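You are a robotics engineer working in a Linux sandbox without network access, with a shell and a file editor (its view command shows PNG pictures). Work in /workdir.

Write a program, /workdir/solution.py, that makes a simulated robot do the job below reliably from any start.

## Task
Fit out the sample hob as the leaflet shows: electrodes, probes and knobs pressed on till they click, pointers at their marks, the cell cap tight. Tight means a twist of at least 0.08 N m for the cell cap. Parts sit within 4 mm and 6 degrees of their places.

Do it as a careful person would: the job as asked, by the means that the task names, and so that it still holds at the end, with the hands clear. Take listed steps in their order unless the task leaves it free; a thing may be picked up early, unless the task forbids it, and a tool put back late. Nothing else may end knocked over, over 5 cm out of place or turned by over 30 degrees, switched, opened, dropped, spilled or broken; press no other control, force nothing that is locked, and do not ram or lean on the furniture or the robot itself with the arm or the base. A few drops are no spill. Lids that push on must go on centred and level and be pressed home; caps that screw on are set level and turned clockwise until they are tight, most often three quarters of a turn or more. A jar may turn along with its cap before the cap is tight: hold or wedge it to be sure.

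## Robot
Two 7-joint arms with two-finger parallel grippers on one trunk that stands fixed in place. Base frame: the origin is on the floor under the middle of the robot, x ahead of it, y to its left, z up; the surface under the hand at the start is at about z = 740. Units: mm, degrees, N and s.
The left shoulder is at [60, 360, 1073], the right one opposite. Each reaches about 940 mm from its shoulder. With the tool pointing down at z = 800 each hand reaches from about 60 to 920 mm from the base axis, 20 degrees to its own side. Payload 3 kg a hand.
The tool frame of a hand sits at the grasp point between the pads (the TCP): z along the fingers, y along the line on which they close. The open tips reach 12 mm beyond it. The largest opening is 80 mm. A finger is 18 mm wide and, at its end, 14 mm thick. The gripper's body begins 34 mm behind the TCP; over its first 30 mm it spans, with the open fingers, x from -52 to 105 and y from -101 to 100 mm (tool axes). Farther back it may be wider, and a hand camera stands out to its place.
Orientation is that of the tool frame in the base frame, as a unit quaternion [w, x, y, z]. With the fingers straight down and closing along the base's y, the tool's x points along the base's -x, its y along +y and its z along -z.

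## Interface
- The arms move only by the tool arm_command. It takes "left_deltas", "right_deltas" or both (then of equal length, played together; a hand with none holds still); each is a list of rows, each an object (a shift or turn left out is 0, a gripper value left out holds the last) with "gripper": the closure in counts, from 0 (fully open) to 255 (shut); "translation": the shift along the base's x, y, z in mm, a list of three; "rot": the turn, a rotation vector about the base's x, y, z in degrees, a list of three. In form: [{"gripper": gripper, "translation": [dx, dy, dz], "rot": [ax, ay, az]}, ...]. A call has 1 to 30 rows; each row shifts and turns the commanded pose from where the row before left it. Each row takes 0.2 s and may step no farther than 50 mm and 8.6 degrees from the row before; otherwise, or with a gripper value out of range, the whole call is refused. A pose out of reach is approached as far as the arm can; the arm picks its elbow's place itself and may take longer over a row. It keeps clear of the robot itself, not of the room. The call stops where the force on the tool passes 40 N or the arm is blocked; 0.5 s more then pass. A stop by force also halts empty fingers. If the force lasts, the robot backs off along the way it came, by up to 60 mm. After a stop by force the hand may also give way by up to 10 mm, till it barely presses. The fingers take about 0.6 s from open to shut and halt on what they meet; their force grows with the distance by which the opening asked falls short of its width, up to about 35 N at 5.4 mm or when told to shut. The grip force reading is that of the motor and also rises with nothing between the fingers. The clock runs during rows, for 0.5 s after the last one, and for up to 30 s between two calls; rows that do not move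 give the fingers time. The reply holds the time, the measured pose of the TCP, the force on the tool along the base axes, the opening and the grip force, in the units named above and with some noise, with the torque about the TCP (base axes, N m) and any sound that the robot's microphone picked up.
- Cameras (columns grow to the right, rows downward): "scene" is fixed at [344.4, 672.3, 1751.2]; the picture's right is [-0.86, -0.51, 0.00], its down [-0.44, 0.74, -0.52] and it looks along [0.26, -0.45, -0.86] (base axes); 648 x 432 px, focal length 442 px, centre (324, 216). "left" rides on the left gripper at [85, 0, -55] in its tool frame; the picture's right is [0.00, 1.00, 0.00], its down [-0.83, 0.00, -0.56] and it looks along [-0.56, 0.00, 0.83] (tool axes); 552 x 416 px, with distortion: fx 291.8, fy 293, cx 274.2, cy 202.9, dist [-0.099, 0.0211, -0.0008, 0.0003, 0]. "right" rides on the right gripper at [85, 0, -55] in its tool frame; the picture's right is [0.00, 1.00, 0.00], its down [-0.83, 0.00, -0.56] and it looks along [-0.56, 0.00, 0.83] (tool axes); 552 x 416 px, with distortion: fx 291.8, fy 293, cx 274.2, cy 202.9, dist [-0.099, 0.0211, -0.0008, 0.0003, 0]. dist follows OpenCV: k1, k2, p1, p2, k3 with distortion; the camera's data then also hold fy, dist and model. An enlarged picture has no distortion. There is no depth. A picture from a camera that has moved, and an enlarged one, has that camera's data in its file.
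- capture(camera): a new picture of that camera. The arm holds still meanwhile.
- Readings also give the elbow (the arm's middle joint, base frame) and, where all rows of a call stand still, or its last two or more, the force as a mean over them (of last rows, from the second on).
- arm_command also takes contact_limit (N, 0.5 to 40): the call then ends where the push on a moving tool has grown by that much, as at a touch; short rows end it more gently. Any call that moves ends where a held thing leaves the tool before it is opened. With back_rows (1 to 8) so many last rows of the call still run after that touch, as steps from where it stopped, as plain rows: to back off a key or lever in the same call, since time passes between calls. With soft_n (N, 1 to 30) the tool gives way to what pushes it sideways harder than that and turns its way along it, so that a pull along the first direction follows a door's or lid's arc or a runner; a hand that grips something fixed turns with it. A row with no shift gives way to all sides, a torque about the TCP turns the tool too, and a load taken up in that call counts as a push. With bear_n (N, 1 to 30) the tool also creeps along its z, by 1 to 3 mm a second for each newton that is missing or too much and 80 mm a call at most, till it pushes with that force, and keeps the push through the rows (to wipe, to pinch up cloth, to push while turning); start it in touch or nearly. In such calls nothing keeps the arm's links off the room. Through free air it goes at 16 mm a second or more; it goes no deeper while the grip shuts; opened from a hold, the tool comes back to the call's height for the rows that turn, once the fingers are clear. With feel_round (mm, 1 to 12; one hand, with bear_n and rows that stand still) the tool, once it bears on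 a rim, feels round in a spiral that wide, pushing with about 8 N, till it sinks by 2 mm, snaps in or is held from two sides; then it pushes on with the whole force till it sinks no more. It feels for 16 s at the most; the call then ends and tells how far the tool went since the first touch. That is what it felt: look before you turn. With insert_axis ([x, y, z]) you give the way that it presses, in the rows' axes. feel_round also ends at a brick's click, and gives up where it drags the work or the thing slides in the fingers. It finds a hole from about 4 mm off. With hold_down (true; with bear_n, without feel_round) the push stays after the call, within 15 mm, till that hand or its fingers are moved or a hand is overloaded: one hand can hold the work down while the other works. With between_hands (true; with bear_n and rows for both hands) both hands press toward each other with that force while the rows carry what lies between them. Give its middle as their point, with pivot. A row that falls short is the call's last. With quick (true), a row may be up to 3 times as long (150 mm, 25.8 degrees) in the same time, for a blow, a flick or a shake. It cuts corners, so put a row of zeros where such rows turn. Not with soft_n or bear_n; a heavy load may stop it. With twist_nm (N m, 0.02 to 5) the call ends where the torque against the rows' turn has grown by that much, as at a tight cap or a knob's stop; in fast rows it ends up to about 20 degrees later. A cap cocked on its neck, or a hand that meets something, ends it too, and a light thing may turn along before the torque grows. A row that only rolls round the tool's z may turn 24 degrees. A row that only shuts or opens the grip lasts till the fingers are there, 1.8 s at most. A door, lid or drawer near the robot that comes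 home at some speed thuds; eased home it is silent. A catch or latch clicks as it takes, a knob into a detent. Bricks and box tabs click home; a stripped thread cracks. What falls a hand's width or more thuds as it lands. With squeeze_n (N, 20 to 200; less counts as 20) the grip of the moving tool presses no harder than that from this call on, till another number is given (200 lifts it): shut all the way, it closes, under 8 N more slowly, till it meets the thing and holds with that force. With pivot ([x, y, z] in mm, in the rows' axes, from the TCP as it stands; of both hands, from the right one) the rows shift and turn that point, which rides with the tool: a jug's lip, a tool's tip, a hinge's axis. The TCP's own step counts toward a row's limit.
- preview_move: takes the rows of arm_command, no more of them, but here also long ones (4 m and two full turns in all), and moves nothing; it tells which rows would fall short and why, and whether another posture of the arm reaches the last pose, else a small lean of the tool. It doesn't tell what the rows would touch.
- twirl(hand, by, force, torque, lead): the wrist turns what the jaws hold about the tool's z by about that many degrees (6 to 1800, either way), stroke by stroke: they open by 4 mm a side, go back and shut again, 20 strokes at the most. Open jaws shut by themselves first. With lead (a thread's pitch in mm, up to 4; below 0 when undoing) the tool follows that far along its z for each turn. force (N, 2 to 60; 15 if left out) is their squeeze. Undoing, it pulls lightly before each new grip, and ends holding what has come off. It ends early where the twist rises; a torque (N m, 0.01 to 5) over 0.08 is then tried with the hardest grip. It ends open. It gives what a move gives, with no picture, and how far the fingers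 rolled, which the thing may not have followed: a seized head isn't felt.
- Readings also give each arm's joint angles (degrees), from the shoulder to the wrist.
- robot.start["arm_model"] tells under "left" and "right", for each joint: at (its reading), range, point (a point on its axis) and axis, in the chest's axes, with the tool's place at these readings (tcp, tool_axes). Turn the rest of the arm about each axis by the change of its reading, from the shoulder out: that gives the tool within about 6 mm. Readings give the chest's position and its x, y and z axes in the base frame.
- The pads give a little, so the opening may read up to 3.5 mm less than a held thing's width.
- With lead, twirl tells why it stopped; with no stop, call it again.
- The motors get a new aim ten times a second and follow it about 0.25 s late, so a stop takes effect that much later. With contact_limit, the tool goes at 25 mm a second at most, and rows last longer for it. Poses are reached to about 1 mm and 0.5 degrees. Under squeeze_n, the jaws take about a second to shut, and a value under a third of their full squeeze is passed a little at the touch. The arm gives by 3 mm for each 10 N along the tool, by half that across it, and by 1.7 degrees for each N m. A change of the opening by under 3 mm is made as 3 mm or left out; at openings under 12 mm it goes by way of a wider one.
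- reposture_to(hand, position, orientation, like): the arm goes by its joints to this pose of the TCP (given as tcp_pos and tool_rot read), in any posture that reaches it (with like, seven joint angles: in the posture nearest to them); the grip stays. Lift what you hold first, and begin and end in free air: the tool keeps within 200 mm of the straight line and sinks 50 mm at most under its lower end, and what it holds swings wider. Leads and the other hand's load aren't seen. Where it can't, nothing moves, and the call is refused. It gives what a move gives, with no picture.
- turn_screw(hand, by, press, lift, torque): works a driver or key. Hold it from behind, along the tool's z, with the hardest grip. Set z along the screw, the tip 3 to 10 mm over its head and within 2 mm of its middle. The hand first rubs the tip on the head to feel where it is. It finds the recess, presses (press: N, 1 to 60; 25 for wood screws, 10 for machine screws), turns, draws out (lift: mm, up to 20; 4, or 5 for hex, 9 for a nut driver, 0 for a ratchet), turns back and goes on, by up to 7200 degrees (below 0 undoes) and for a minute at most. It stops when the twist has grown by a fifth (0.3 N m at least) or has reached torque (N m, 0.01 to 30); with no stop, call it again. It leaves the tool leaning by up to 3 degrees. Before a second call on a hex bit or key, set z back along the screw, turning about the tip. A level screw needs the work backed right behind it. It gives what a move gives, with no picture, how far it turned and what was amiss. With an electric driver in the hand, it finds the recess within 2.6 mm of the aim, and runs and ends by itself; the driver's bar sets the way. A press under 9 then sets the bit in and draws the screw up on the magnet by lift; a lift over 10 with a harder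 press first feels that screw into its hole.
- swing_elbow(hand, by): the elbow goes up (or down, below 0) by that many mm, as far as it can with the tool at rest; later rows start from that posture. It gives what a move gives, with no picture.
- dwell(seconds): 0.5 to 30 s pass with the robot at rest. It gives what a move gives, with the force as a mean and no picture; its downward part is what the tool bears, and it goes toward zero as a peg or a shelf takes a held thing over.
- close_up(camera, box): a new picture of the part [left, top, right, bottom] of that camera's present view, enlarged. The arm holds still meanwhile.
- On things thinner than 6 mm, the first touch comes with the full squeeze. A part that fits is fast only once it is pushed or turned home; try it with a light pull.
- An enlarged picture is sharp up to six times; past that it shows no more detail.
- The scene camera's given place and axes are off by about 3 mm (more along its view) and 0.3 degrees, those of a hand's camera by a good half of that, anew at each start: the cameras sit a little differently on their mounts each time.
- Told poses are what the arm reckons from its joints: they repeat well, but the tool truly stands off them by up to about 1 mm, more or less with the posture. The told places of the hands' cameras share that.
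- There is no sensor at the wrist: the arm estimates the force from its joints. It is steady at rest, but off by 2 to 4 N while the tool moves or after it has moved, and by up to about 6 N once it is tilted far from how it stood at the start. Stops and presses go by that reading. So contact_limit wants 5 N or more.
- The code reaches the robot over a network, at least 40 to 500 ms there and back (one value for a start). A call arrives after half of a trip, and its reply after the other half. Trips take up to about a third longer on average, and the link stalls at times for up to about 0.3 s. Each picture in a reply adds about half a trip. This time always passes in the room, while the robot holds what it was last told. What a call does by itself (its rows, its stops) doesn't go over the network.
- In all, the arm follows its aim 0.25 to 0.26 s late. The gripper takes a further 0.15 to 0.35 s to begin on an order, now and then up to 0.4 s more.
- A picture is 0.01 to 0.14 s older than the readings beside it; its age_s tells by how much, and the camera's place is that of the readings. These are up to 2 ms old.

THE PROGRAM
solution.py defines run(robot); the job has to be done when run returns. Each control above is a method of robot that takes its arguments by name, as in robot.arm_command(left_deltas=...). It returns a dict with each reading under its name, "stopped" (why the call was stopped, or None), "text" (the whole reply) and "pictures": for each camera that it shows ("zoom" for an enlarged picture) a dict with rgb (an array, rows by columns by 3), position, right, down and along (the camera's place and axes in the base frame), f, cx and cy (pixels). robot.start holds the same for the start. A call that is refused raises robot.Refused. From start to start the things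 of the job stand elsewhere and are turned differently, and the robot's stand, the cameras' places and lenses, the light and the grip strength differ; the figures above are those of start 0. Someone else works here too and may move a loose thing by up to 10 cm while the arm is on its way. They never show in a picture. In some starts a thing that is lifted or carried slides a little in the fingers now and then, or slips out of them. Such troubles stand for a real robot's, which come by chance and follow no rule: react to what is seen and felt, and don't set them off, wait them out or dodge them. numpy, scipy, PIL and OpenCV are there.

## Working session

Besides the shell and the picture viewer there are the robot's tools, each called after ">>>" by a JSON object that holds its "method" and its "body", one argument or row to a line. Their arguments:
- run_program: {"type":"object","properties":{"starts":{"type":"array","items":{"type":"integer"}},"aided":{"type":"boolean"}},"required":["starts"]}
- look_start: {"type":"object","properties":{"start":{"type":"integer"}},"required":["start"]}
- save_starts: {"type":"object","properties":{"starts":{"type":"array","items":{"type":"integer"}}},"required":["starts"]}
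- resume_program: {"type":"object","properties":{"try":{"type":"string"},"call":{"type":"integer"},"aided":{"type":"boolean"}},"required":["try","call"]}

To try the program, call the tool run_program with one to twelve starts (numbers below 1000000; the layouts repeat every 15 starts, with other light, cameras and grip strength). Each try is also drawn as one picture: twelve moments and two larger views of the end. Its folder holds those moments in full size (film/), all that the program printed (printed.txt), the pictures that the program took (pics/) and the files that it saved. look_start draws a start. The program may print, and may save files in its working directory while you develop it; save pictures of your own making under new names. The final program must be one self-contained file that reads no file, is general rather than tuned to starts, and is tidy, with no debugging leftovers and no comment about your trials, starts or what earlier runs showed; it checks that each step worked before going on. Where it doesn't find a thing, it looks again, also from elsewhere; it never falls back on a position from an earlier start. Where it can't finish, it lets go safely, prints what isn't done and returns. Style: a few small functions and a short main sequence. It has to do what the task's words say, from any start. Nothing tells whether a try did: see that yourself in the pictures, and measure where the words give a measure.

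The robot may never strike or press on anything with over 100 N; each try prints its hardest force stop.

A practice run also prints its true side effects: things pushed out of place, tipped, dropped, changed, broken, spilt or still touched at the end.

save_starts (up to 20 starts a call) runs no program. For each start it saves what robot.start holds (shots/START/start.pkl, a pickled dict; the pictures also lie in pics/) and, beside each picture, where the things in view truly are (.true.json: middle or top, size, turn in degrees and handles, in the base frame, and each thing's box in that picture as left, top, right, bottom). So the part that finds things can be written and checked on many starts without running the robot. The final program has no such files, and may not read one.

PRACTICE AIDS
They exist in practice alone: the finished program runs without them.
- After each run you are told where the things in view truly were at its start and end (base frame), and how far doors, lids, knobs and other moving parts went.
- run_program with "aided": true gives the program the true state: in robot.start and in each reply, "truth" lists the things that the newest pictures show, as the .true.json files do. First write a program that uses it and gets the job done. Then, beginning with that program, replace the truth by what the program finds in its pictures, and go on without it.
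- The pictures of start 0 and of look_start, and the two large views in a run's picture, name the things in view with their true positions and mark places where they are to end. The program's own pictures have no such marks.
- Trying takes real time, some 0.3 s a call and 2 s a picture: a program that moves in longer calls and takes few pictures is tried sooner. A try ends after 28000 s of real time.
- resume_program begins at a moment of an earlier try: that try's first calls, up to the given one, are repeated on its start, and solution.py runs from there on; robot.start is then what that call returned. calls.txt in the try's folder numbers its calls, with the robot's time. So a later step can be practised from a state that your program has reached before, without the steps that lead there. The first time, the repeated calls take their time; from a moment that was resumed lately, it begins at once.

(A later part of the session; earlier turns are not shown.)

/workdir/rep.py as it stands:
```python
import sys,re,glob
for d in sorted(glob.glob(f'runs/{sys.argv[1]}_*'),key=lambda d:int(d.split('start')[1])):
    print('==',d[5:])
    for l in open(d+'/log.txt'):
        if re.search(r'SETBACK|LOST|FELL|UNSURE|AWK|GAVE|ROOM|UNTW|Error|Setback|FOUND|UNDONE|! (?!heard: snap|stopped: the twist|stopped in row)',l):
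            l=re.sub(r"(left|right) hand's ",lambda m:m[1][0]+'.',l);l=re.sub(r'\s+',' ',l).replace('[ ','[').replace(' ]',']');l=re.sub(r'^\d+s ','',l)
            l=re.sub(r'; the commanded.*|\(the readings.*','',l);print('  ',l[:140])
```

>>> {"method": "run_program", "body": {
  "starts": [182,183,184,185,186,187,188,189,190,191,192,193]
}}

```text
start 182: the program ran to its end; ended at 1113 s after 494 calls; force stops 0; side effects: none; picture: runs/047_start182/film.png
truly, at the start (base frame, mm): drip pan middle [641.0, 436.0, 747.0], turned -86.0 degrees; burner crown middle [865.0, 623.0, 753.0], turned -120.0 degrees; flame ring middle [702.0, 585.0, 746.0], turned -76.0 degrees; centre cap middle [597.0, 275.0, 748.0], turned -122.0 degrees; pan support middle [830.0, 422.0, 769.0], turned -88.0 degrees; knob seal middle [568.0, 552.0, 743.0], turned -82.0 degrees; drip pan middle [648.0, -247.0, 747.0], turned -81.0 degrees; burner crown middle [872.0, -410.0, 753.0], turned -103.0 degrees; flame ring middle [708.0, -410.0, 746.0], turned -92.0 degrees; centre cap middle [561.0, -73.0, 748.0], turned -69.0 degrees; pan support middle [844.0, -233.0, 769.0], turned -96.0 degrees; knob seal middle [597.0, -373.0, 743.0], turned -53.0 degrees; igniter cell middle [588.0, 100.0, 769.0], turned -90.0 degrees; burner electrode middle [588.0, 195.0, 767.0], turned -90.0 degrees; flame probe middle [588.0, 150.0, 767.0], turned -90.0 degrees; pointer knob middle [588.0, 328.0, 751.0], turned -90.0 degrees
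truly, at the end (base frame, mm): drip pan middle [810.0, 223.0, 805.0], turned -83.0 degrees; burner crown middle [811.0, 222.0, 816.0], turned -121.0 degrees; flame ring middle [811.0, 223.0, 828.0], turned -77.0 degrees; centre cap middle [811.0, 222.0, 828.0], turned -122.0 degrees; pan support middle [811.0, 224.0, 827.0], turned -89.0 degrees; knob seal middle [685.0, 174.0, 801.0], turned 22.0 degrees; drip pan middle [810.0, -23.0, 805.0], turned -98.0 degrees; burner crown middle [810.0, -21.0, 816.0], turned -98.0 degrees; flame ring middle [810.0, -21.0, 828.0], turned -41.0 degrees; centre cap middle [810.0, -21.0, 828.0], turned -49.0 degrees; pan support middle [810.0, -24.0, 827.0], turned -90.0 degrees; knob seal middle [685.0, 26.0, 801.0], turned -24.0 degrees; igniter cell middle [685.0, 100.0, 797.0], turned 159.0 degrees; burner electrode middle [831.0, 222.0, 822.0], turned -90.0 degrees; flame probe middle [789.0, 222.0, 822.0], turned -50.0 degrees; pointer knob middle [685.0, 175.0, 817.0], turned -90.0 degrees
The hob is fitted out.

start 183: the program ran to its end; ended at 977 s after 446 calls; force stops 0; side effects: none; picture: runs/047_start183/film.png
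truly, at the start (base frame, mm): drip pan middle [623.0, 443.0, 747.0], turned -100.0 degrees; burner crown middle [902.0, 621.0, 753.0], turned -60.0 degrees; flame ring middle [689.0, 623.0, 746.0], turned -82.0 degrees; centre cap middle [599.0, 277.0, 748.0], turned -100.0 degrees; pan support middle [821.0, 427.0, 769.0], turned -89.0 degrees; knob seal middle [569.0, 588.0, 743.0], turned -78.0 degrees; drip pan middle [624.0, -245.0, 747.0], turned -100.0 degrees; burner crown middle [874.0, -424.0, 753.0], turned -78.0 degrees; flame ring middle [704.0, -410.0, 746.0], turned -109.0 degrees; centre cap middle [602.0, -60.0, 748.0], turned -72.0 degrees; pan support middle [845.0, -232.0, 769.0], turned -91.0 degrees; knob seal middle [587.0, -375.0, 743.0], turned -54.0 degrees; igniter cell middle [588.0, 100.0, 769.0], turned -90.0 degrees; burner electrode middle [588.0, 195.0, 767.0], turned -90.0 degrees; flame probe middle [588.0, 150.0, 767.0], turned -90.0 degrees; pointer knob middle [595.0, 328.0, 751.0], turned -90.0 degrees
truly, at the end (base frame, mm): drip pan middle [810.0, 222.0, 805.0], turned -100.0 degrees; burner crown middle [810.0, 222.0, 816.0], turned -61.0 degrees; flame ring middle [810.0, 223.0, 828.0], turned -82.0 degrees; centre cap middle [810.0, 222.0, 828.0], turned -100.0 degrees; pan support middle [810.0, 222.0, 827.0], turned -90.0 degrees; knob seal middle [685.0, 175.0, 801.0], turned 22.0 degrees; drip pan middle [810.0, -23.0, 805.0], turned -116.0 degrees; pan support middle [809.0, -24.0, 827.0], turned -90.0 degrees; igniter cell middle [685.0, 99.0, 797.0], turned -55.0 degrees; burner electrode middle [832.0, 222.0, 822.0], turned -90.0 degrees; flame probe middle [789.0, 222.0, 822.0], turned -50.0 degrees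; pointer knob middle [685.0, 175.0, 817.0], turned -90.0 degrees; cell cap middle [685.0, 100.0, 814.0], turned 83.0 degrees
The hob is fitted out.

start 184: the program ran to its end; ended at 969 s after 480 calls; force stops 0; side effects: none; picture: runs/047_start184/film.png
truly, at the start (base frame, mm): drip pan middle [614.0, 432.0, 747.0], turned -92.0 degrees; burner crown middle [861.0, 616.0, 753.0], turned -66.0 degrees; flame ring middle [702.0, 589.0, 746.0], turned -99.0 degrees; centre cap middle [562.0, 260.0, 748.0], turned -69.0 degrees; pan support middle [818.0, 436.0, 769.0], turned -92.0 degrees; knob seal middle [593.0, 611.0, 743.0], turned -121.0 degrees; drip pan middle [651.0, -247.0, 747.0], turned -98.0 degrees; burner crown middle [832.0, -393.0, 753.0], turned -83.0 degrees; flame ring middle [706.0, -417.0, 746.0], turned -79.0 degrees; centre cap middle [564.0, -58.0, 748.0], turned -82.0 degrees; pan support middle [846.0, -237.0, 769.0], turned -84.0 degrees; knob seal middle [586.0, -409.0, 743.0], turned -84.0 degrees; igniter cell middle [588.0, 100.0, 769.0], turned -90.0 degrees; burner electrode middle [588.0, 195.0, 767.0], turned -90.0 degrees; flame probe middle [588.0, 150.0, 767.0], turned -90.0 degrees; pointer knob middle [593.0, 316.0, 751.0], turned -99.0 degrees
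truly, at the end (base frame, mm): drip pan middle [810.0, 223.0, 805.0], turned -94.0 degrees; burner crown middle [811.0, 222.0, 816.0], turned -65.0 degrees; flame ring middle [811.0, 223.0, 828.0], turned -100.0 degrees; centre cap middle [811.0, 222.0, 828.0], turned -73.0 degrees; pan support middle [811.0, 222.0, 827.0], turned -89.0 degrees; knob seal middle [685.0, 174.0, 801.0], turned -132.0 degrees; drip pan middle [810.0, -24.0, 805.0], turned -121.0 degrees; burner crown middle [811.0, -21.0, 816.0], turned -78.0 degrees; flame ring middle [810.0, -22.0, 828.0], turned -104.0 degrees; centre cap middle [811.0, -22.0, 828.0], turned -82.0 degrees; pan support middle [810.0, -24.0, 827.0], turned -90.0 degrees; igniter cell middle [686.0, 100.0, 797.0], turned -75.0 degrees; burner electrode middle [832.0, 222.0, 822.0], turned 97.0 degrees; flame probe middle [789.0, 222.0, 822.0], turned -50.0 degrees; pointer knob middle [685.0, 175.0, 817.0], turned -89.0 degrees; burner electrode middle [832.0, -22.0, 822.0], turned -80.0 degrees
The hob is fitted out.

start 185: the program ran to its end; ended at 740 s after 359 calls; force stops 0; side effects: none; picture: runs/047_start185/film.png
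truly, at the start (base frame, mm): drip pan middle [634.0, 437.0, 747.0], turned -90.0 degrees; burner crown middle [827.0, 621.0, 753.0], turned -100.0 degrees; flame ring middle [688.0, 600.0, 746.0], turned -108.0 degrees; centre cap middle [555.0, 258.0, 748.0], turned -78.0 degrees; pan support middle [830.0, 435.0, 769.0], turned -90.0 degrees; knob seal middle [587.0, 560.0, 743.0], turned -107.0 degrees; drip pan middle [628.0, -234.0, 747.0], turned -88.0 degrees; burner crown middle [890.0, -400.0, 753.0], turned -82.0 degrees; flame ring middle [711.0, -429.0, 746.0], turned -95.0 degrees; centre cap middle [586.0, -66.0, 748.0], turned -91.0 degrees; pan support middle [826.0, -225.0, 769.0], turned -97.0 degrees; knob seal middle [592.0, -397.0, 743.0], turned -88.0 degrees; igniter cell middle [588.0, 100.0, 769.0], turned -90.0 degrees; burner electrode middle [588.0, 195.0, 767.0], turned -90.0 degrees; flame probe middle [588.0, 150.0, 767.0], turned -90.0 degrees; pointer knob middle [611.0, 305.0, 751.0], turned -99.0 degrees
truly, at the end (base frame, mm): drip pan middle [810.0, 221.0, 805.0], turned -91.0 degrees; burner crown middle [810.0, 222.0, 816.0], turned -100.0 degrees; flame ring middle [811.0, 223.0, 828.0], turned -109.0 degrees; centre cap middle [810.0, 221.0, 828.0], turned -78.0 degrees; pan support middle [811.0, 222.0, 827.0], turned -90.0 degrees; knob seal middle [685.0, 175.0, 801.0], turned -23.0 degrees; drip pan middle [808.0, -22.0, 805.0], turned -103.0 degrees; burner crown middle [811.0, -22.0, 816.0], turned -82.0 degrees; flame ring middle [811.0, -22.0, 828.0], turned -121.0 degrees; centre cap middle [810.0, -22.0, 828.0], turned -96.0 degrees; pan support middle [809.0, -23.0, 827.0], turned -90.0 degrees; knob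 seal middle [685.0, 24.0, 801.0], turned -87.0 degrees; igniter cell middle [686.0, 100.0, 797.0], turned -85.0 degrees; burner electrode middle [832.0, 222.0, 822.0], turned -90.0 degrees; flame probe middle [789.0, 222.0, 822.0], turned -51.0 degrees; pointer knob middle [685.0, 175.0, 817.0], turned -90.0 degrees
The hob is fitted out.

start 186: the program ran to its end; ended at 1004 s after 469 calls; force stops 0; side effects: none; picture: runs/047_start186/film.png
truly, at the start (base frame, mm): drip pan middle [635.0, 454.0, 747.0], turned -88.0 degrees; burner crown middle [833.0, 626.0, 753.0], turned -124.0 degrees; flame ring middle [713.0, 629.0, 746.0], turned -91.0 degrees; centre cap middle [612.0, 277.0, 748.0], turned -80.0 degrees; pan support middle [827.0, 432.0, 769.0], turned -92.0 degrees; knob seal middle [616.0, 587.0, 743.0], turned -64.0 degrees; drip pan middle [676.0, -243.0, 747.0], turned -99.0 degrees; burner crown middle [835.0, -402.0, 753.0], turned -83.0 degrees; flame ring middle [706.0, -406.0, 746.0], turned -77.0 degrees; centre cap middle [559.0, -76.0, 748.0], turned -85.0 degrees; pan support middle [863.0, -247.0, 769.0], turned -94.0 degrees; knob seal middle [592.0, -391.0, 743.0], turned -70.0 degrees; igniter cell middle [588.0, 100.0, 769.0], turned -90.0 degrees; burner electrode middle [588.0, 195.0, 767.0], turned -90.0 degrees; flame probe middle [588.0, 150.0, 767.0], turned -90.0 degrees; pointer knob middle [608.0, 343.0, 751.0], turned -69.0 degrees
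truly, at the end (base frame, mm): drip pan middle [811.0, 223.0, 805.0], turned -86.0 degrees; burner crown middle [810.0, 221.0, 816.0], turned -127.0 degrees; flame ring middle [811.0, 221.0, 828.0], turned -117.0 degrees; centre cap middle [810.0, 221.0, 828.0], turned -80.0 degrees; pan support middle [811.0, 223.0, 827.0], turned -90.0 degrees; knob seal middle [684.0, 176.0, 801.0], turned 41.0 degrees; drip pan middle [810.0, -22.0, 805.0], turned -102.0 degrees; burner crown middle [810.0, -22.0, 816.0], turned -78.0 degrees; flame ring middle [810.0, -23.0, 828.0], turned -102.0 degrees; centre cap middle [809.0, -22.0, 828.0], turned -7.0 degrees; pan support middle [812.0, -22.0, 827.0], turned -91.0 degrees; knob seal middle [685.0, 24.0, 801.0], turned -93.0 degrees; igniter cell middle [685.0, 99.0, 797.0], turned -70.0 degrees; burner electrode middle [831.0, 222.0, 822.0], turned -90.0 degrees; flame probe middle [789.0, 222.0, 822.0], turned -27.0 degrees; pointer knob middle [685.0, 175.0, 817.0], turned -90.0 degrees
The hob is fitted out.

start 187: the program ran to its end; ended at 1031 s after 510 calls; force stops 0; side effects: none; picture: runs/047_start187/film.png
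truly, at the start (base frame, mm): drip pan middle [615.0, 436.0, 747.0], turned -90.0 degrees; burner crown middle [850.0, 614.0, 753.0], turned -57.0 degrees; flame ring middle [707.0, 597.0, 746.0], turned -91.0 degrees; centre cap middle [607.0, 266.0, 748.0], turned -61.0 degrees; pan support middle [817.0, 440.0, 769.0], turned -89.0 degrees; knob seal middle [562.0, 569.0, 743.0], turned -95.0 degrees; drip pan middle [653.0, -255.0, 747.0], turned -87.0 degrees; burner crown middle [918.0, -399.0, 753.0], turned -64.0 degrees; flame ring middle [700.0, -421.0, 746.0], turned -104.0 degrees; centre cap middle [575.0, -76.0, 748.0], turned -99.0 degrees; pan support middle [835.0, -232.0, 769.0], turned -92.0 degrees; knob seal middle [582.0, -401.0, 743.0], turned -78.0 degrees; igniter cell middle [588.0, 100.0, 769.0], turned -90.0 degrees; burner electrode middle [588.0, 195.0, 767.0], turned -90.0 degrees; flame probe middle [588.0, 150.0, 767.0], turned -90.0 degrees; pointer knob middle [603.0, 325.0, 751.0], turned -79.0 degrees
truly, at the end (base frame, mm): drip pan middle [811.0, 222.0, 805.0], turned -92.0 degrees; burner crown middle [809.0, 222.0, 816.0], turned -56.0 degrees; flame ring middle [808.0, 222.0, 828.0], turned -92.0 degrees; centre cap middle [810.0, 222.0, 828.0], turned -67.0 degrees; pan support middle [811.0, 223.0, 827.0], turned -91.0 degrees; knob seal middle [685.0, 176.0, 801.0], turned -99.0 degrees; drip pan middle [808.0, -22.0, 805.0], turned -107.0 degrees; burner crown middle [807.0, -21.0, 816.0], turned -54.0 degrees; flame ring middle [806.0, -21.0, 828.0], turned -52.0 degrees; centre cap middle [808.0, -22.0, 828.0], turned -79.0 degrees; pan support middle [809.0, -22.0, 827.0], turned -91.0 degrees; knob seal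 middle [684.0, 26.0, 801.0], turned -42.0 degrees; igniter cell middle [684.0, 102.0, 797.0], turned -53.0 degrees; burner electrode middle [831.0, 222.0, 822.0], turned -90.0 degrees; flame probe middle [788.0, 223.0, 822.0], turned -51.0 degrees; pointer knob middle [684.0, 177.0, 817.0], turned -90.0 degrees
The hob is fitted out.

start 188: the program ran to its end; ended at 741 s after 356 calls; force stops 0; side effects: none; picture: runs/047_start188/film.png
truly, at the start (base frame, mm): drip pan middle [638.0, 447.0, 747.0], turned -99.0 degrees; burner crown middle [846.0, 604.0, 753.0], turned -104.0 degrees; flame ring middle [693.0, 596.0, 746.0], turned -98.0 degrees; centre cap middle [566.0, 258.0, 748.0], turned -89.0 degrees; pan support middle [827.0, 435.0, 769.0], turned -91.0 degrees; knob seal middle [573.0, 608.0, 743.0], turned -89.0 degrees; drip pan middle [627.0, -235.0, 747.0], turned -90.0 degrees; burner crown middle [868.0, -407.0, 753.0], turned -112.0 degrees; flame ring middle [689.0, -371.0, 746.0], turned -94.0 degrees; centre cap middle [596.0, -61.0, 748.0], turned -92.0 degrees; pan support middle [918.0, -238.0, 769.0], turned -88.0 degrees; knob seal middle [593.0, -363.0, 743.0], turned -98.0 degrees; igniter cell middle [588.0, 100.0, 769.0], turned -90.0 degrees; burner electrode middle [588.0, 195.0, 767.0], turned -90.0 degrees; flame probe middle [588.0, 150.0, 767.0], turned -90.0 degrees; pointer knob middle [578.0, 329.0, 751.0], turned -105.0 degrees
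truly, at the end (base frame, mm): drip pan middle [811.0, 222.0, 805.0], turned -101.0 degrees; burner crown middle [810.0, 222.0, 816.0], turned -104.0 degrees; flame ring middle [809.0, 223.0, 828.0], turned -98.0 degrees; centre cap middle [810.0, 221.0, 828.0], turned -89.0 degrees; pan support middle [811.0, 222.0, 827.0], turned -90.0 degrees; knob seal middle [685.0, 176.0, 801.0], turned 0.0 degrees; drip pan middle [810.0, -23.0, 805.0], turned -105.0 degrees; burner crown middle [810.0, -21.0, 816.0], turned -92.0 degrees; flame ring middle [810.0, -22.0, 828.0], turned -119.0 degrees; centre cap middle [810.0, -22.0, 828.0], turned -98.0 degrees; pan support middle [811.0, -24.0, 827.0], turned -90.0 degrees; knob seal middle [685.0, 25.0, 801.0], turned -24.0 degrees; igniter cell middle [685.0, 100.0, 797.0], turned -90.0 degrees; burner electrode middle [832.0, 222.0, 822.0], turned -90.0 degrees; flame probe middle [789.0, 222.0, 822.0], turned -50.0 degrees; pointer knob middle [685.0, 175.0, 817.0], turned -89.0 degrees
The hob is fitted out.

start 189: the program ran to its end; ended at 768 s after 372 calls; force stops 0; side effects: none; picture: runs/047_start189/film.png
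truly, at the start (base frame, mm): drip pan middle [621.0, 454.0, 747.0], turned -95.0 degrees; burner crown middle [861.0, 562.0, 753.0], turned -89.0 degrees; flame ring middle [694.0, 610.0, 746.0], turned -84.0 degrees; centre cap middle [568.0, 275.0, 748.0], turned -86.0 degrees; pan support middle [831.0, 424.0, 769.0], turned -90.0 degrees; knob seal middle [578.0, 580.0, 743.0], turned -89.0 degrees; drip pan middle [634.0, -249.0, 747.0], turned -77.0 degrees; burner crown middle [842.0, -409.0, 753.0], turned -64.0 degrees; flame ring middle [701.0, -419.0, 746.0], turned -79.0 degrees; centre cap middle [610.0, -59.0, 748.0], turned -71.0 degrees; pan support middle [861.0, -242.0, 769.0], turned -87.0 degrees; knob seal middle [595.0, -371.0, 743.0], turned -90.0 degrees; igniter cell middle [588.0, 100.0, 769.0], turned -90.0 degrees; burner electrode middle [588.0, 195.0, 767.0], turned -90.0 degrees; flame probe middle [588.0, 150.0, 767.0], turned -90.0 degrees; pointer knob middle [607.0, 332.0, 751.0], turned -87.0 degrees
truly, at the end (base frame, mm): drip pan middle [810.0, 223.0, 805.0], turned -101.0 degrees; burner crown middle [811.0, 221.0, 816.0], turned -89.0 degrees; flame ring middle [811.0, 222.0, 828.0], turned -129.0 degrees; centre cap middle [810.0, 222.0, 828.0], turned -86.0 degrees; pan support middle [810.0, 221.0, 827.0], turned -90.0 degrees; knob seal middle [685.0, 176.0, 801.0], turned 1.0 degrees; drip pan middle [810.0, -22.0, 805.0], turned -99.0 degrees; burner crown middle [810.0, -21.0, 816.0], turned -59.0 degrees; flame ring middle [810.0, -21.0, 828.0], turned -104.0 degrees; centre cap middle [810.0, -22.0, 828.0], turned -71.0 degrees; pan support middle [810.0, -21.0, 827.0], turned -90.0 degrees; knob seal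 middle [685.0, 24.0, 801.0], turned -90.0 degrees; igniter cell middle [686.0, 99.0, 797.0], turned -85.0 degrees; burner electrode middle [832.0, 222.0, 822.0], turned -90.0 degrees; flame probe middle [789.0, 222.0, 822.0], turned -50.0 degrees; pointer knob middle [685.0, 175.0, 817.0], turned -91.0 degrees
The hob is fitted out.

start 190: the program ran to its end; ended at 1013 s after 447 calls; force stops 0; side effects: none; picture: runs/047_start190/film.png
truly, at the start (base frame, mm): drip pan middle [642.0, 450.0, 747.0], turned -87.0 degrees; burner crown middle [854.0, 636.0, 753.0], turned -79.0 degrees; flame ring middle [703.0, 594.0, 746.0], turned -101.0 degrees; centre cap middle [614.0, 260.0, 748.0], turned -87.0 degrees; pan support middle [835.0, 416.0, 769.0], turned -91.0 degrees; knob seal middle [613.0, 571.0, 743.0], turned -87.0 degrees; drip pan middle [678.0, -242.0, 747.0], turned -87.0 degrees; burner crown middle [884.0, -430.0, 753.0], turned -76.0 degrees; flame ring middle [690.0, -384.0, 746.0], turned -97.0 degrees; centre cap middle [561.0, -58.0, 748.0], turned -118.0 degrees; pan support middle [859.0, -239.0, 769.0], turned -80.0 degrees; knob seal middle [587.0, -418.0, 743.0], turned -96.0 degrees; igniter cell middle [588.0, 100.0, 769.0], turned -90.0 degrees; burner electrode middle [588.0, 195.0, 767.0], turned -90.0 degrees; flame probe middle [588.0, 150.0, 767.0], turned -90.0 degrees; pointer knob middle [554.0, 299.0, 751.0], turned -90.0 degrees
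truly, at the end (base frame, mm): drip pan middle [809.0, 222.0, 805.0], turned -86.0 degrees; burner crown middle [811.0, 222.0, 816.0], turned -79.0 degrees; flame ring middle [811.0, 221.0, 828.0], turned -101.0 degrees; centre cap middle [811.0, 222.0, 828.0], turned -87.0 degrees; pan support middle [810.0, 222.0, 827.0], turned -91.0 degrees; knob seal middle [686.0, 174.0, 801.0], turned 23.0 degrees; drip pan middle [809.0, -24.0, 805.0], turned -91.0 degrees; flame ring middle [810.0, -24.0, 828.0], turned -119.0 degrees; pan support middle [809.0, -24.0, 827.0], turned -90.0 degrees; knob seal middle [686.0, 25.0, 801.0], turned -110.0 degrees; igniter cell middle [685.0, 99.0, 797.0], turned -55.0 degrees; burner electrode middle [832.0, 222.0, 822.0], turned -90.0 degrees; flame probe middle [789.0, 222.0, 822.0], turned -50.0 degrees; pointer knob middle [685.0, 175.0, 817.0], turned -90.0 degrees; pointer knob middle [685.0, 25.0, 817.0], turned -90.0 degrees; cell cap middle [685.0, 100.0, 814.0], turned 118.0 degrees
The hob is fitted out.

start 191: the program ran to its end; ended at 1035 s after 499 calls; force stops 1, the hardest at 40 N; side effects: none; picture: runs/047_start191/film.png
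truly, at the start (base frame, mm): drip pan middle [643.0, 436.0, 747.0], turned -90.0 degrees; burner crown middle [822.0, 599.0, 753.0], turned -100.0 degrees; flame ring middle [685.0, 585.0, 746.0], turned -100.0 degrees; centre cap middle [582.0, 271.0, 748.0], turned -82.0 degrees; pan support middle [825.0, 428.0, 769.0], turned -96.0 degrees; knob seal middle [590.0, 590.0, 743.0], turned -110.0 degrees; drip pan middle [625.0, -249.0, 747.0], turned -83.0 degrees; burner crown middle [844.0, -395.0, 753.0], turned -91.0 degrees; flame ring middle [687.0, -404.0, 746.0], turned -93.0 degrees; centre cap middle [553.0, -61.0, 748.0], turned -84.0 degrees; pan support middle [823.0, -227.0, 769.0], turned -85.0 degrees; knob seal middle [585.0, -414.0, 743.0], turned -72.0 degrees; igniter cell middle [588.0, 100.0, 769.0], turned -90.0 degrees; burner electrode middle [588.0, 195.0, 767.0], turned -90.0 degrees; flame probe middle [588.0, 150.0, 767.0], turned -90.0 degrees; pointer knob middle [605.0, 323.0, 751.0], turned -96.0 degrees
truly, at the end (base frame, mm): drip pan middle [811.0, 222.0, 805.0], turned -86.0 degrees; burner crown middle [811.0, 222.0, 816.0], turned -100.0 degrees; flame ring middle [810.0, 224.0, 828.0], turned -100.0 degrees; centre cap middle [811.0, 221.0, 828.0], turned -82.0 degrees; pan support middle [812.0, 223.0, 827.0], turned -89.0 degrees; knob seal middle [685.0, 176.0, 801.0], turned -6.0 degrees; drip pan middle [810.0, -22.0, 805.0], turned -104.0 degrees; burner crown middle [811.0, -21.0, 816.0], turned -92.0 degrees; flame ring middle [811.0, -22.0, 828.0], turned -119.0 degrees; centre cap middle [810.0, -22.0, 828.0], turned -89.0 degrees; pan support middle [811.0, -23.0, 827.0], turned -90.0 degrees; knob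 seal middle [685.0, 26.0, 801.0], turned -85.0 degrees; igniter cell middle [686.0, 100.0, 797.0], turned -75.0 degrees; burner electrode middle [832.0, 222.0, 822.0], turned -85.0 degrees; flame probe middle [789.0, 222.0, 822.0], turned -55.0 degrees; pointer knob middle [685.0, 175.0, 817.0], turned -90.0 degrees
The hob is fitted out.

start 192: the program ran to its end; ended at 871 s after 437 calls; force stops 0; side effects: none; picture: runs/047_start192/film.png
truly, at the start (base frame, mm): drip pan middle [645.0, 430.0, 747.0], turned -90.0 degrees; burner crown middle [868.0, 605.0, 753.0], turned -95.0 degrees; flame ring middle [696.0, 619.0, 746.0], turned -109.0 degrees; centre cap middle [565.0, 259.0, 748.0], turned -75.0 degrees; pan support middle [819.0, 428.0, 769.0], turned -86.0 degrees; knob seal middle [571.0, 559.0, 743.0], turned -84.0 degrees; drip pan middle [645.0, -230.0, 747.0], turned -90.0 degrees; burner crown middle [835.0, -404.0, 753.0], turned -113.0 degrees; flame ring middle [709.0, -376.0, 746.0], turned -102.0 degrees; centre cap middle [604.0, -76.0, 748.0], turned -106.0 degrees; pan support middle [870.0, -230.0, 769.0], turned -79.0 degrees; knob seal middle [580.0, -408.0, 743.0], turned -96.0 degrees; igniter cell middle [588.0, 100.0, 769.0], turned -90.0 degrees; burner electrode middle [588.0, 195.0, 767.0], turned -90.0 degrees; flame probe middle [588.0, 150.0, 767.0], turned -90.0 degrees; pointer knob middle [583.0, 315.0, 751.0], turned -90.0 degrees
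truly, at the end (base frame, mm): drip pan middle [810.0, 222.0, 805.0], turned -89.0 degrees; burner crown middle [811.0, 222.0, 816.0], turned -94.0 degrees; flame ring middle [810.0, 223.0, 828.0], turned -110.0 degrees; centre cap middle [811.0, 222.0, 828.0], turned 104.0 degrees; pan support middle [811.0, 220.0, 827.0], turned -90.0 degrees; knob seal middle [685.0, 175.0, 801.0], turned -47.0 degrees; drip pan middle [810.0, -22.0, 805.0], turned -105.0 degrees; burner crown middle [811.0, -22.0, 816.0], turned -92.0 degrees; flame ring middle [811.0, -23.0, 828.0], turned -128.0 degrees; centre cap middle [810.0, -22.0, 828.0], turned -101.0 degrees; pan support middle [810.0, -22.0, 827.0], turned 0.0 degrees; burner electrode middle [832.0, 222.0, 822.0], turned -80.0 degrees; flame probe middle [789.0, 222.0, 822.0], turned -58.0 degrees; pointer knob middle [685.0, 175.0, 817.0], turned -90.0 degrees; burner electrode middle [832.0, -22.0, 822.0], turned -85.0 degrees; flame probe middle [789.0, -22.0, 822.0], turned -120.0 degrees
The hob is fitted out.

start 193: the program ran to its end; ended at 851 s after 374 calls; force stops 0; side effects: none; picture: runs/047_start193/film.png
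truly, at the start (base frame, mm): drip pan middle [645.0, 430.0, 747.0], turned -90.0 degrees; burner crown middle [871.0, 607.0, 753.0], turned -93.0 degrees; flame ring middle [696.0, 577.0, 746.0], turned -86.0 degrees; centre cap middle [604.0, 261.0, 748.0], turned -91.0 degrees; pan support middle [817.0, 428.0, 769.0], turned -95.0 degrees; knob seal middle [583.0, 565.0, 743.0], turned -71.0 degrees; drip pan middle [677.0, -235.0, 747.0], turned -90.0 degrees; burner crown middle [851.0, -417.0, 753.0], turned -74.0 degrees; flame ring middle [707.0, -381.0, 746.0], turned -84.0 degrees; centre cap middle [587.0, -70.0, 748.0], turned -101.0 degrees; pan support middle [868.0, -240.0, 769.0], turned -87.0 degrees; knob seal middle [563.0, -404.0, 743.0], turned -94.0 degrees; igniter cell middle [588.0, 100.0, 769.0], turned -90.0 degrees; burner electrode middle [588.0, 195.0, 767.0], turned -90.0 degrees; flame probe middle [588.0, 150.0, 767.0], turned -90.0 degrees; pointer knob middle [612.0, 309.0, 751.0], turned -90.0 degrees
truly, at the end (base frame, mm): drip pan middle [811.0, 223.0, 805.0], turned -90.0 degrees; burner crown middle [811.0, 222.0, 816.0], turned -92.0 degrees; flame ring middle [811.0, 222.0, 828.0], turned -116.0 degrees; centre cap middle [811.0, 221.0, 828.0], turned -90.0 degrees; pan support middle [812.0, 223.0, 827.0], turned -90.0 degrees; knob seal middle [686.0, 175.0, 801.0], turned -87.0 degrees; drip pan middle [810.0, -23.0, 805.0], turned -112.0 degrees; burner crown middle [810.0, -22.0, 816.0], turned -68.0 degrees; flame ring middle [810.0, -23.0, 828.0], turned -104.0 degrees; centre cap middle [811.0, -22.0, 828.0], turned -100.0 degrees; pan support middle [810.0, -24.0, 827.0], turned -89.0 degrees; knob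 seal middle [685.0, 25.0, 801.0], turned -94.0 degrees; igniter cell middle [685.0, 100.0, 797.0], turned -65.0 degrees; burner electrode middle [832.0, 222.0, 822.0], turned -90.0 degrees; flame probe middle [789.0, 222.0, 822.0], turned -50.0 degrees; pointer knob middle [685.0, 175.0, 817.0], turned -90.0 degrees
The hob is fitted out.
```

```bash
cd /workdir; for d in runs/047_start*; do echo -n "${d##*start}:$(grep -c 'heard: snap' $d/log.txt) "; done; echo; python rep.py 047 | grep -v -E "rolled: 8[89]|strokes: 7" | sed -E "s/stopped in row [0-9]+ \((left|right) hand\): //" | cut -c1-110
```

```text
182:6 183:6 184:6 185:6 186:6 187:6 188:6 189:6 190:6 191:6 192:6 193:6 
== 047_start182
   c224 p50 ! heard: thud 
   c224 p50 SETBACK r.flame ring the held thing left the tool
   c228 p50 FELL r.flame ring [730.6 -329.3 861.2] 
   c338 p87 SETBACK l.cell the fingers didn't close on the l.cell 
   c350 p90 UNTWIST [-79. 24.8 110.9 128. -61.3 44.6 -112.8] 
== 047_start183
   c152 p34 SETBACK l.drip pan the fingers didn't close on the l.drip pan 
== 047_start184
   c159 p35 SETBACK l.centre cap the fingers didn't close on the l.centre cap 
   c363 p95 SETBACK l.cell cap the l.cell cap doesn't go in 
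== 047_start185
== 047_start186
   c126 p27 SETBACK r.centre cap the held thing left the tool
   c130 p27 FELL r.centre cap [677.6 -50.7 862.1] 
== 047_start187
   c201 p46 SETBACK r.flame ring the held thing left the tool
   c205 p46 FELL r.flame ring [700.4 -421. 760.6] 
   c342 p86 SETBACK l.cell cap the l.cell cap doesn't go in 
   c436 p110 SETBACK r.knob seal the r.knob seal doesn't go in 
== 047_start188
== 047_start189
   c127 p28 ROOM r.centre cap 43.42 ["r.knob"] [np.float64(43.41538396673444)] 
   c320 p75 UNTWIST [67.3 22.3 -70.6 121.9 26.7 53. -63.7] 
== 047_start190
   c148 p33 SETBACK l.drip pan the fingers didn't close on the l.drip pan 
== 047_start191
   c29 p11 SETBACK the force on the tool passed its limit at 40 N 
   c382 p109 SETBACK l.cell cap the l.cell cap doesn't go in 
== 047_start192
   c332 p79 SETBACK l.knob seal the l.knob seal doesn't go in 
   c335 p79 FELL l.knob seal [685.9 172.3 821.8] 
== 047_start193
   c149 p33 ROOM l.centre cap 48.08 ["l.knob"] [np.float64(23.927656646133002)] 
```

```bash
cd /workdir; wc -l src/*.py; awk '$1>=22 && $1<=34' runs/047_start191/moves.txt | cut -c1-220
```

```text
  184 src/a_head.py
  249 src/b_vision.py
  171 src/c_arm.py
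  346 src/d_bench.py
  278 src/e_find.py
  377 src/f_job.py
   46 src/z_dev.py
 1651 total
22 55 arm_com left 11  [794.7 224.5 913.5] [0.2 1.3 0.7] 79.9 0.1 [  -2   37   14   97  -18   25 -169] 
24 59 arm_com left 15  [781.8 247.5 905.6] [ 0.5 -1.5  0. ] 79.9 0.2 [ 11  35  -2 100   5  25 -95] 
26 63 arm_com left 15  [765.3 229.1 903.1] [1.1 0.7 1. ] 79.9 0.0 [ 31  37 -23  99  23  33 -14] 
28 65 arm_com left 4  [741.6 220.7 825.5] [-1.  -0.4  0.4] 30.3 0.1 [ 30  46 -21  91  21  47 -11] 
29 67 arm_com left 9 6 [741.4 221.2 811. ] [ 0.9 -1.3  0.7] 30.3 0.1 [ 29  48 -21  91  22  46 -11] STOP
30 68 arm_com left 3  [741.3 221.1 811. ] [ 0.8 -1.4  0.6] 30.3 0.0 [ 29  48 -21  91  22  46 -11] 
31 69 arm_com left 1  [741.4 221.1 811. ] [ 0.7 -1.1  0.7] 42.2 0.0 [ 29  48 -21  91  22  46 -11] 
32 70 arm_com left 3  [740.9 221.1 855.2] [ 0.7 -0.5 -1.5] 42.2 0.1 [ 30  43 -22  92  20  49 -10] 
33 72 arm_com right 3  [ 619.7 -360.2  980.2] [ 1.5 -0.1  0.1] 79.9 0.2 [  17    8  -17  122    4   49 -168] 
34 72 arm_com right 1  [ 619.7 -360.2  980.1] [ 1.5 -0.2  0.1] 79.9 0.0 [  17    8  -17  122    4   49 -168] 
```

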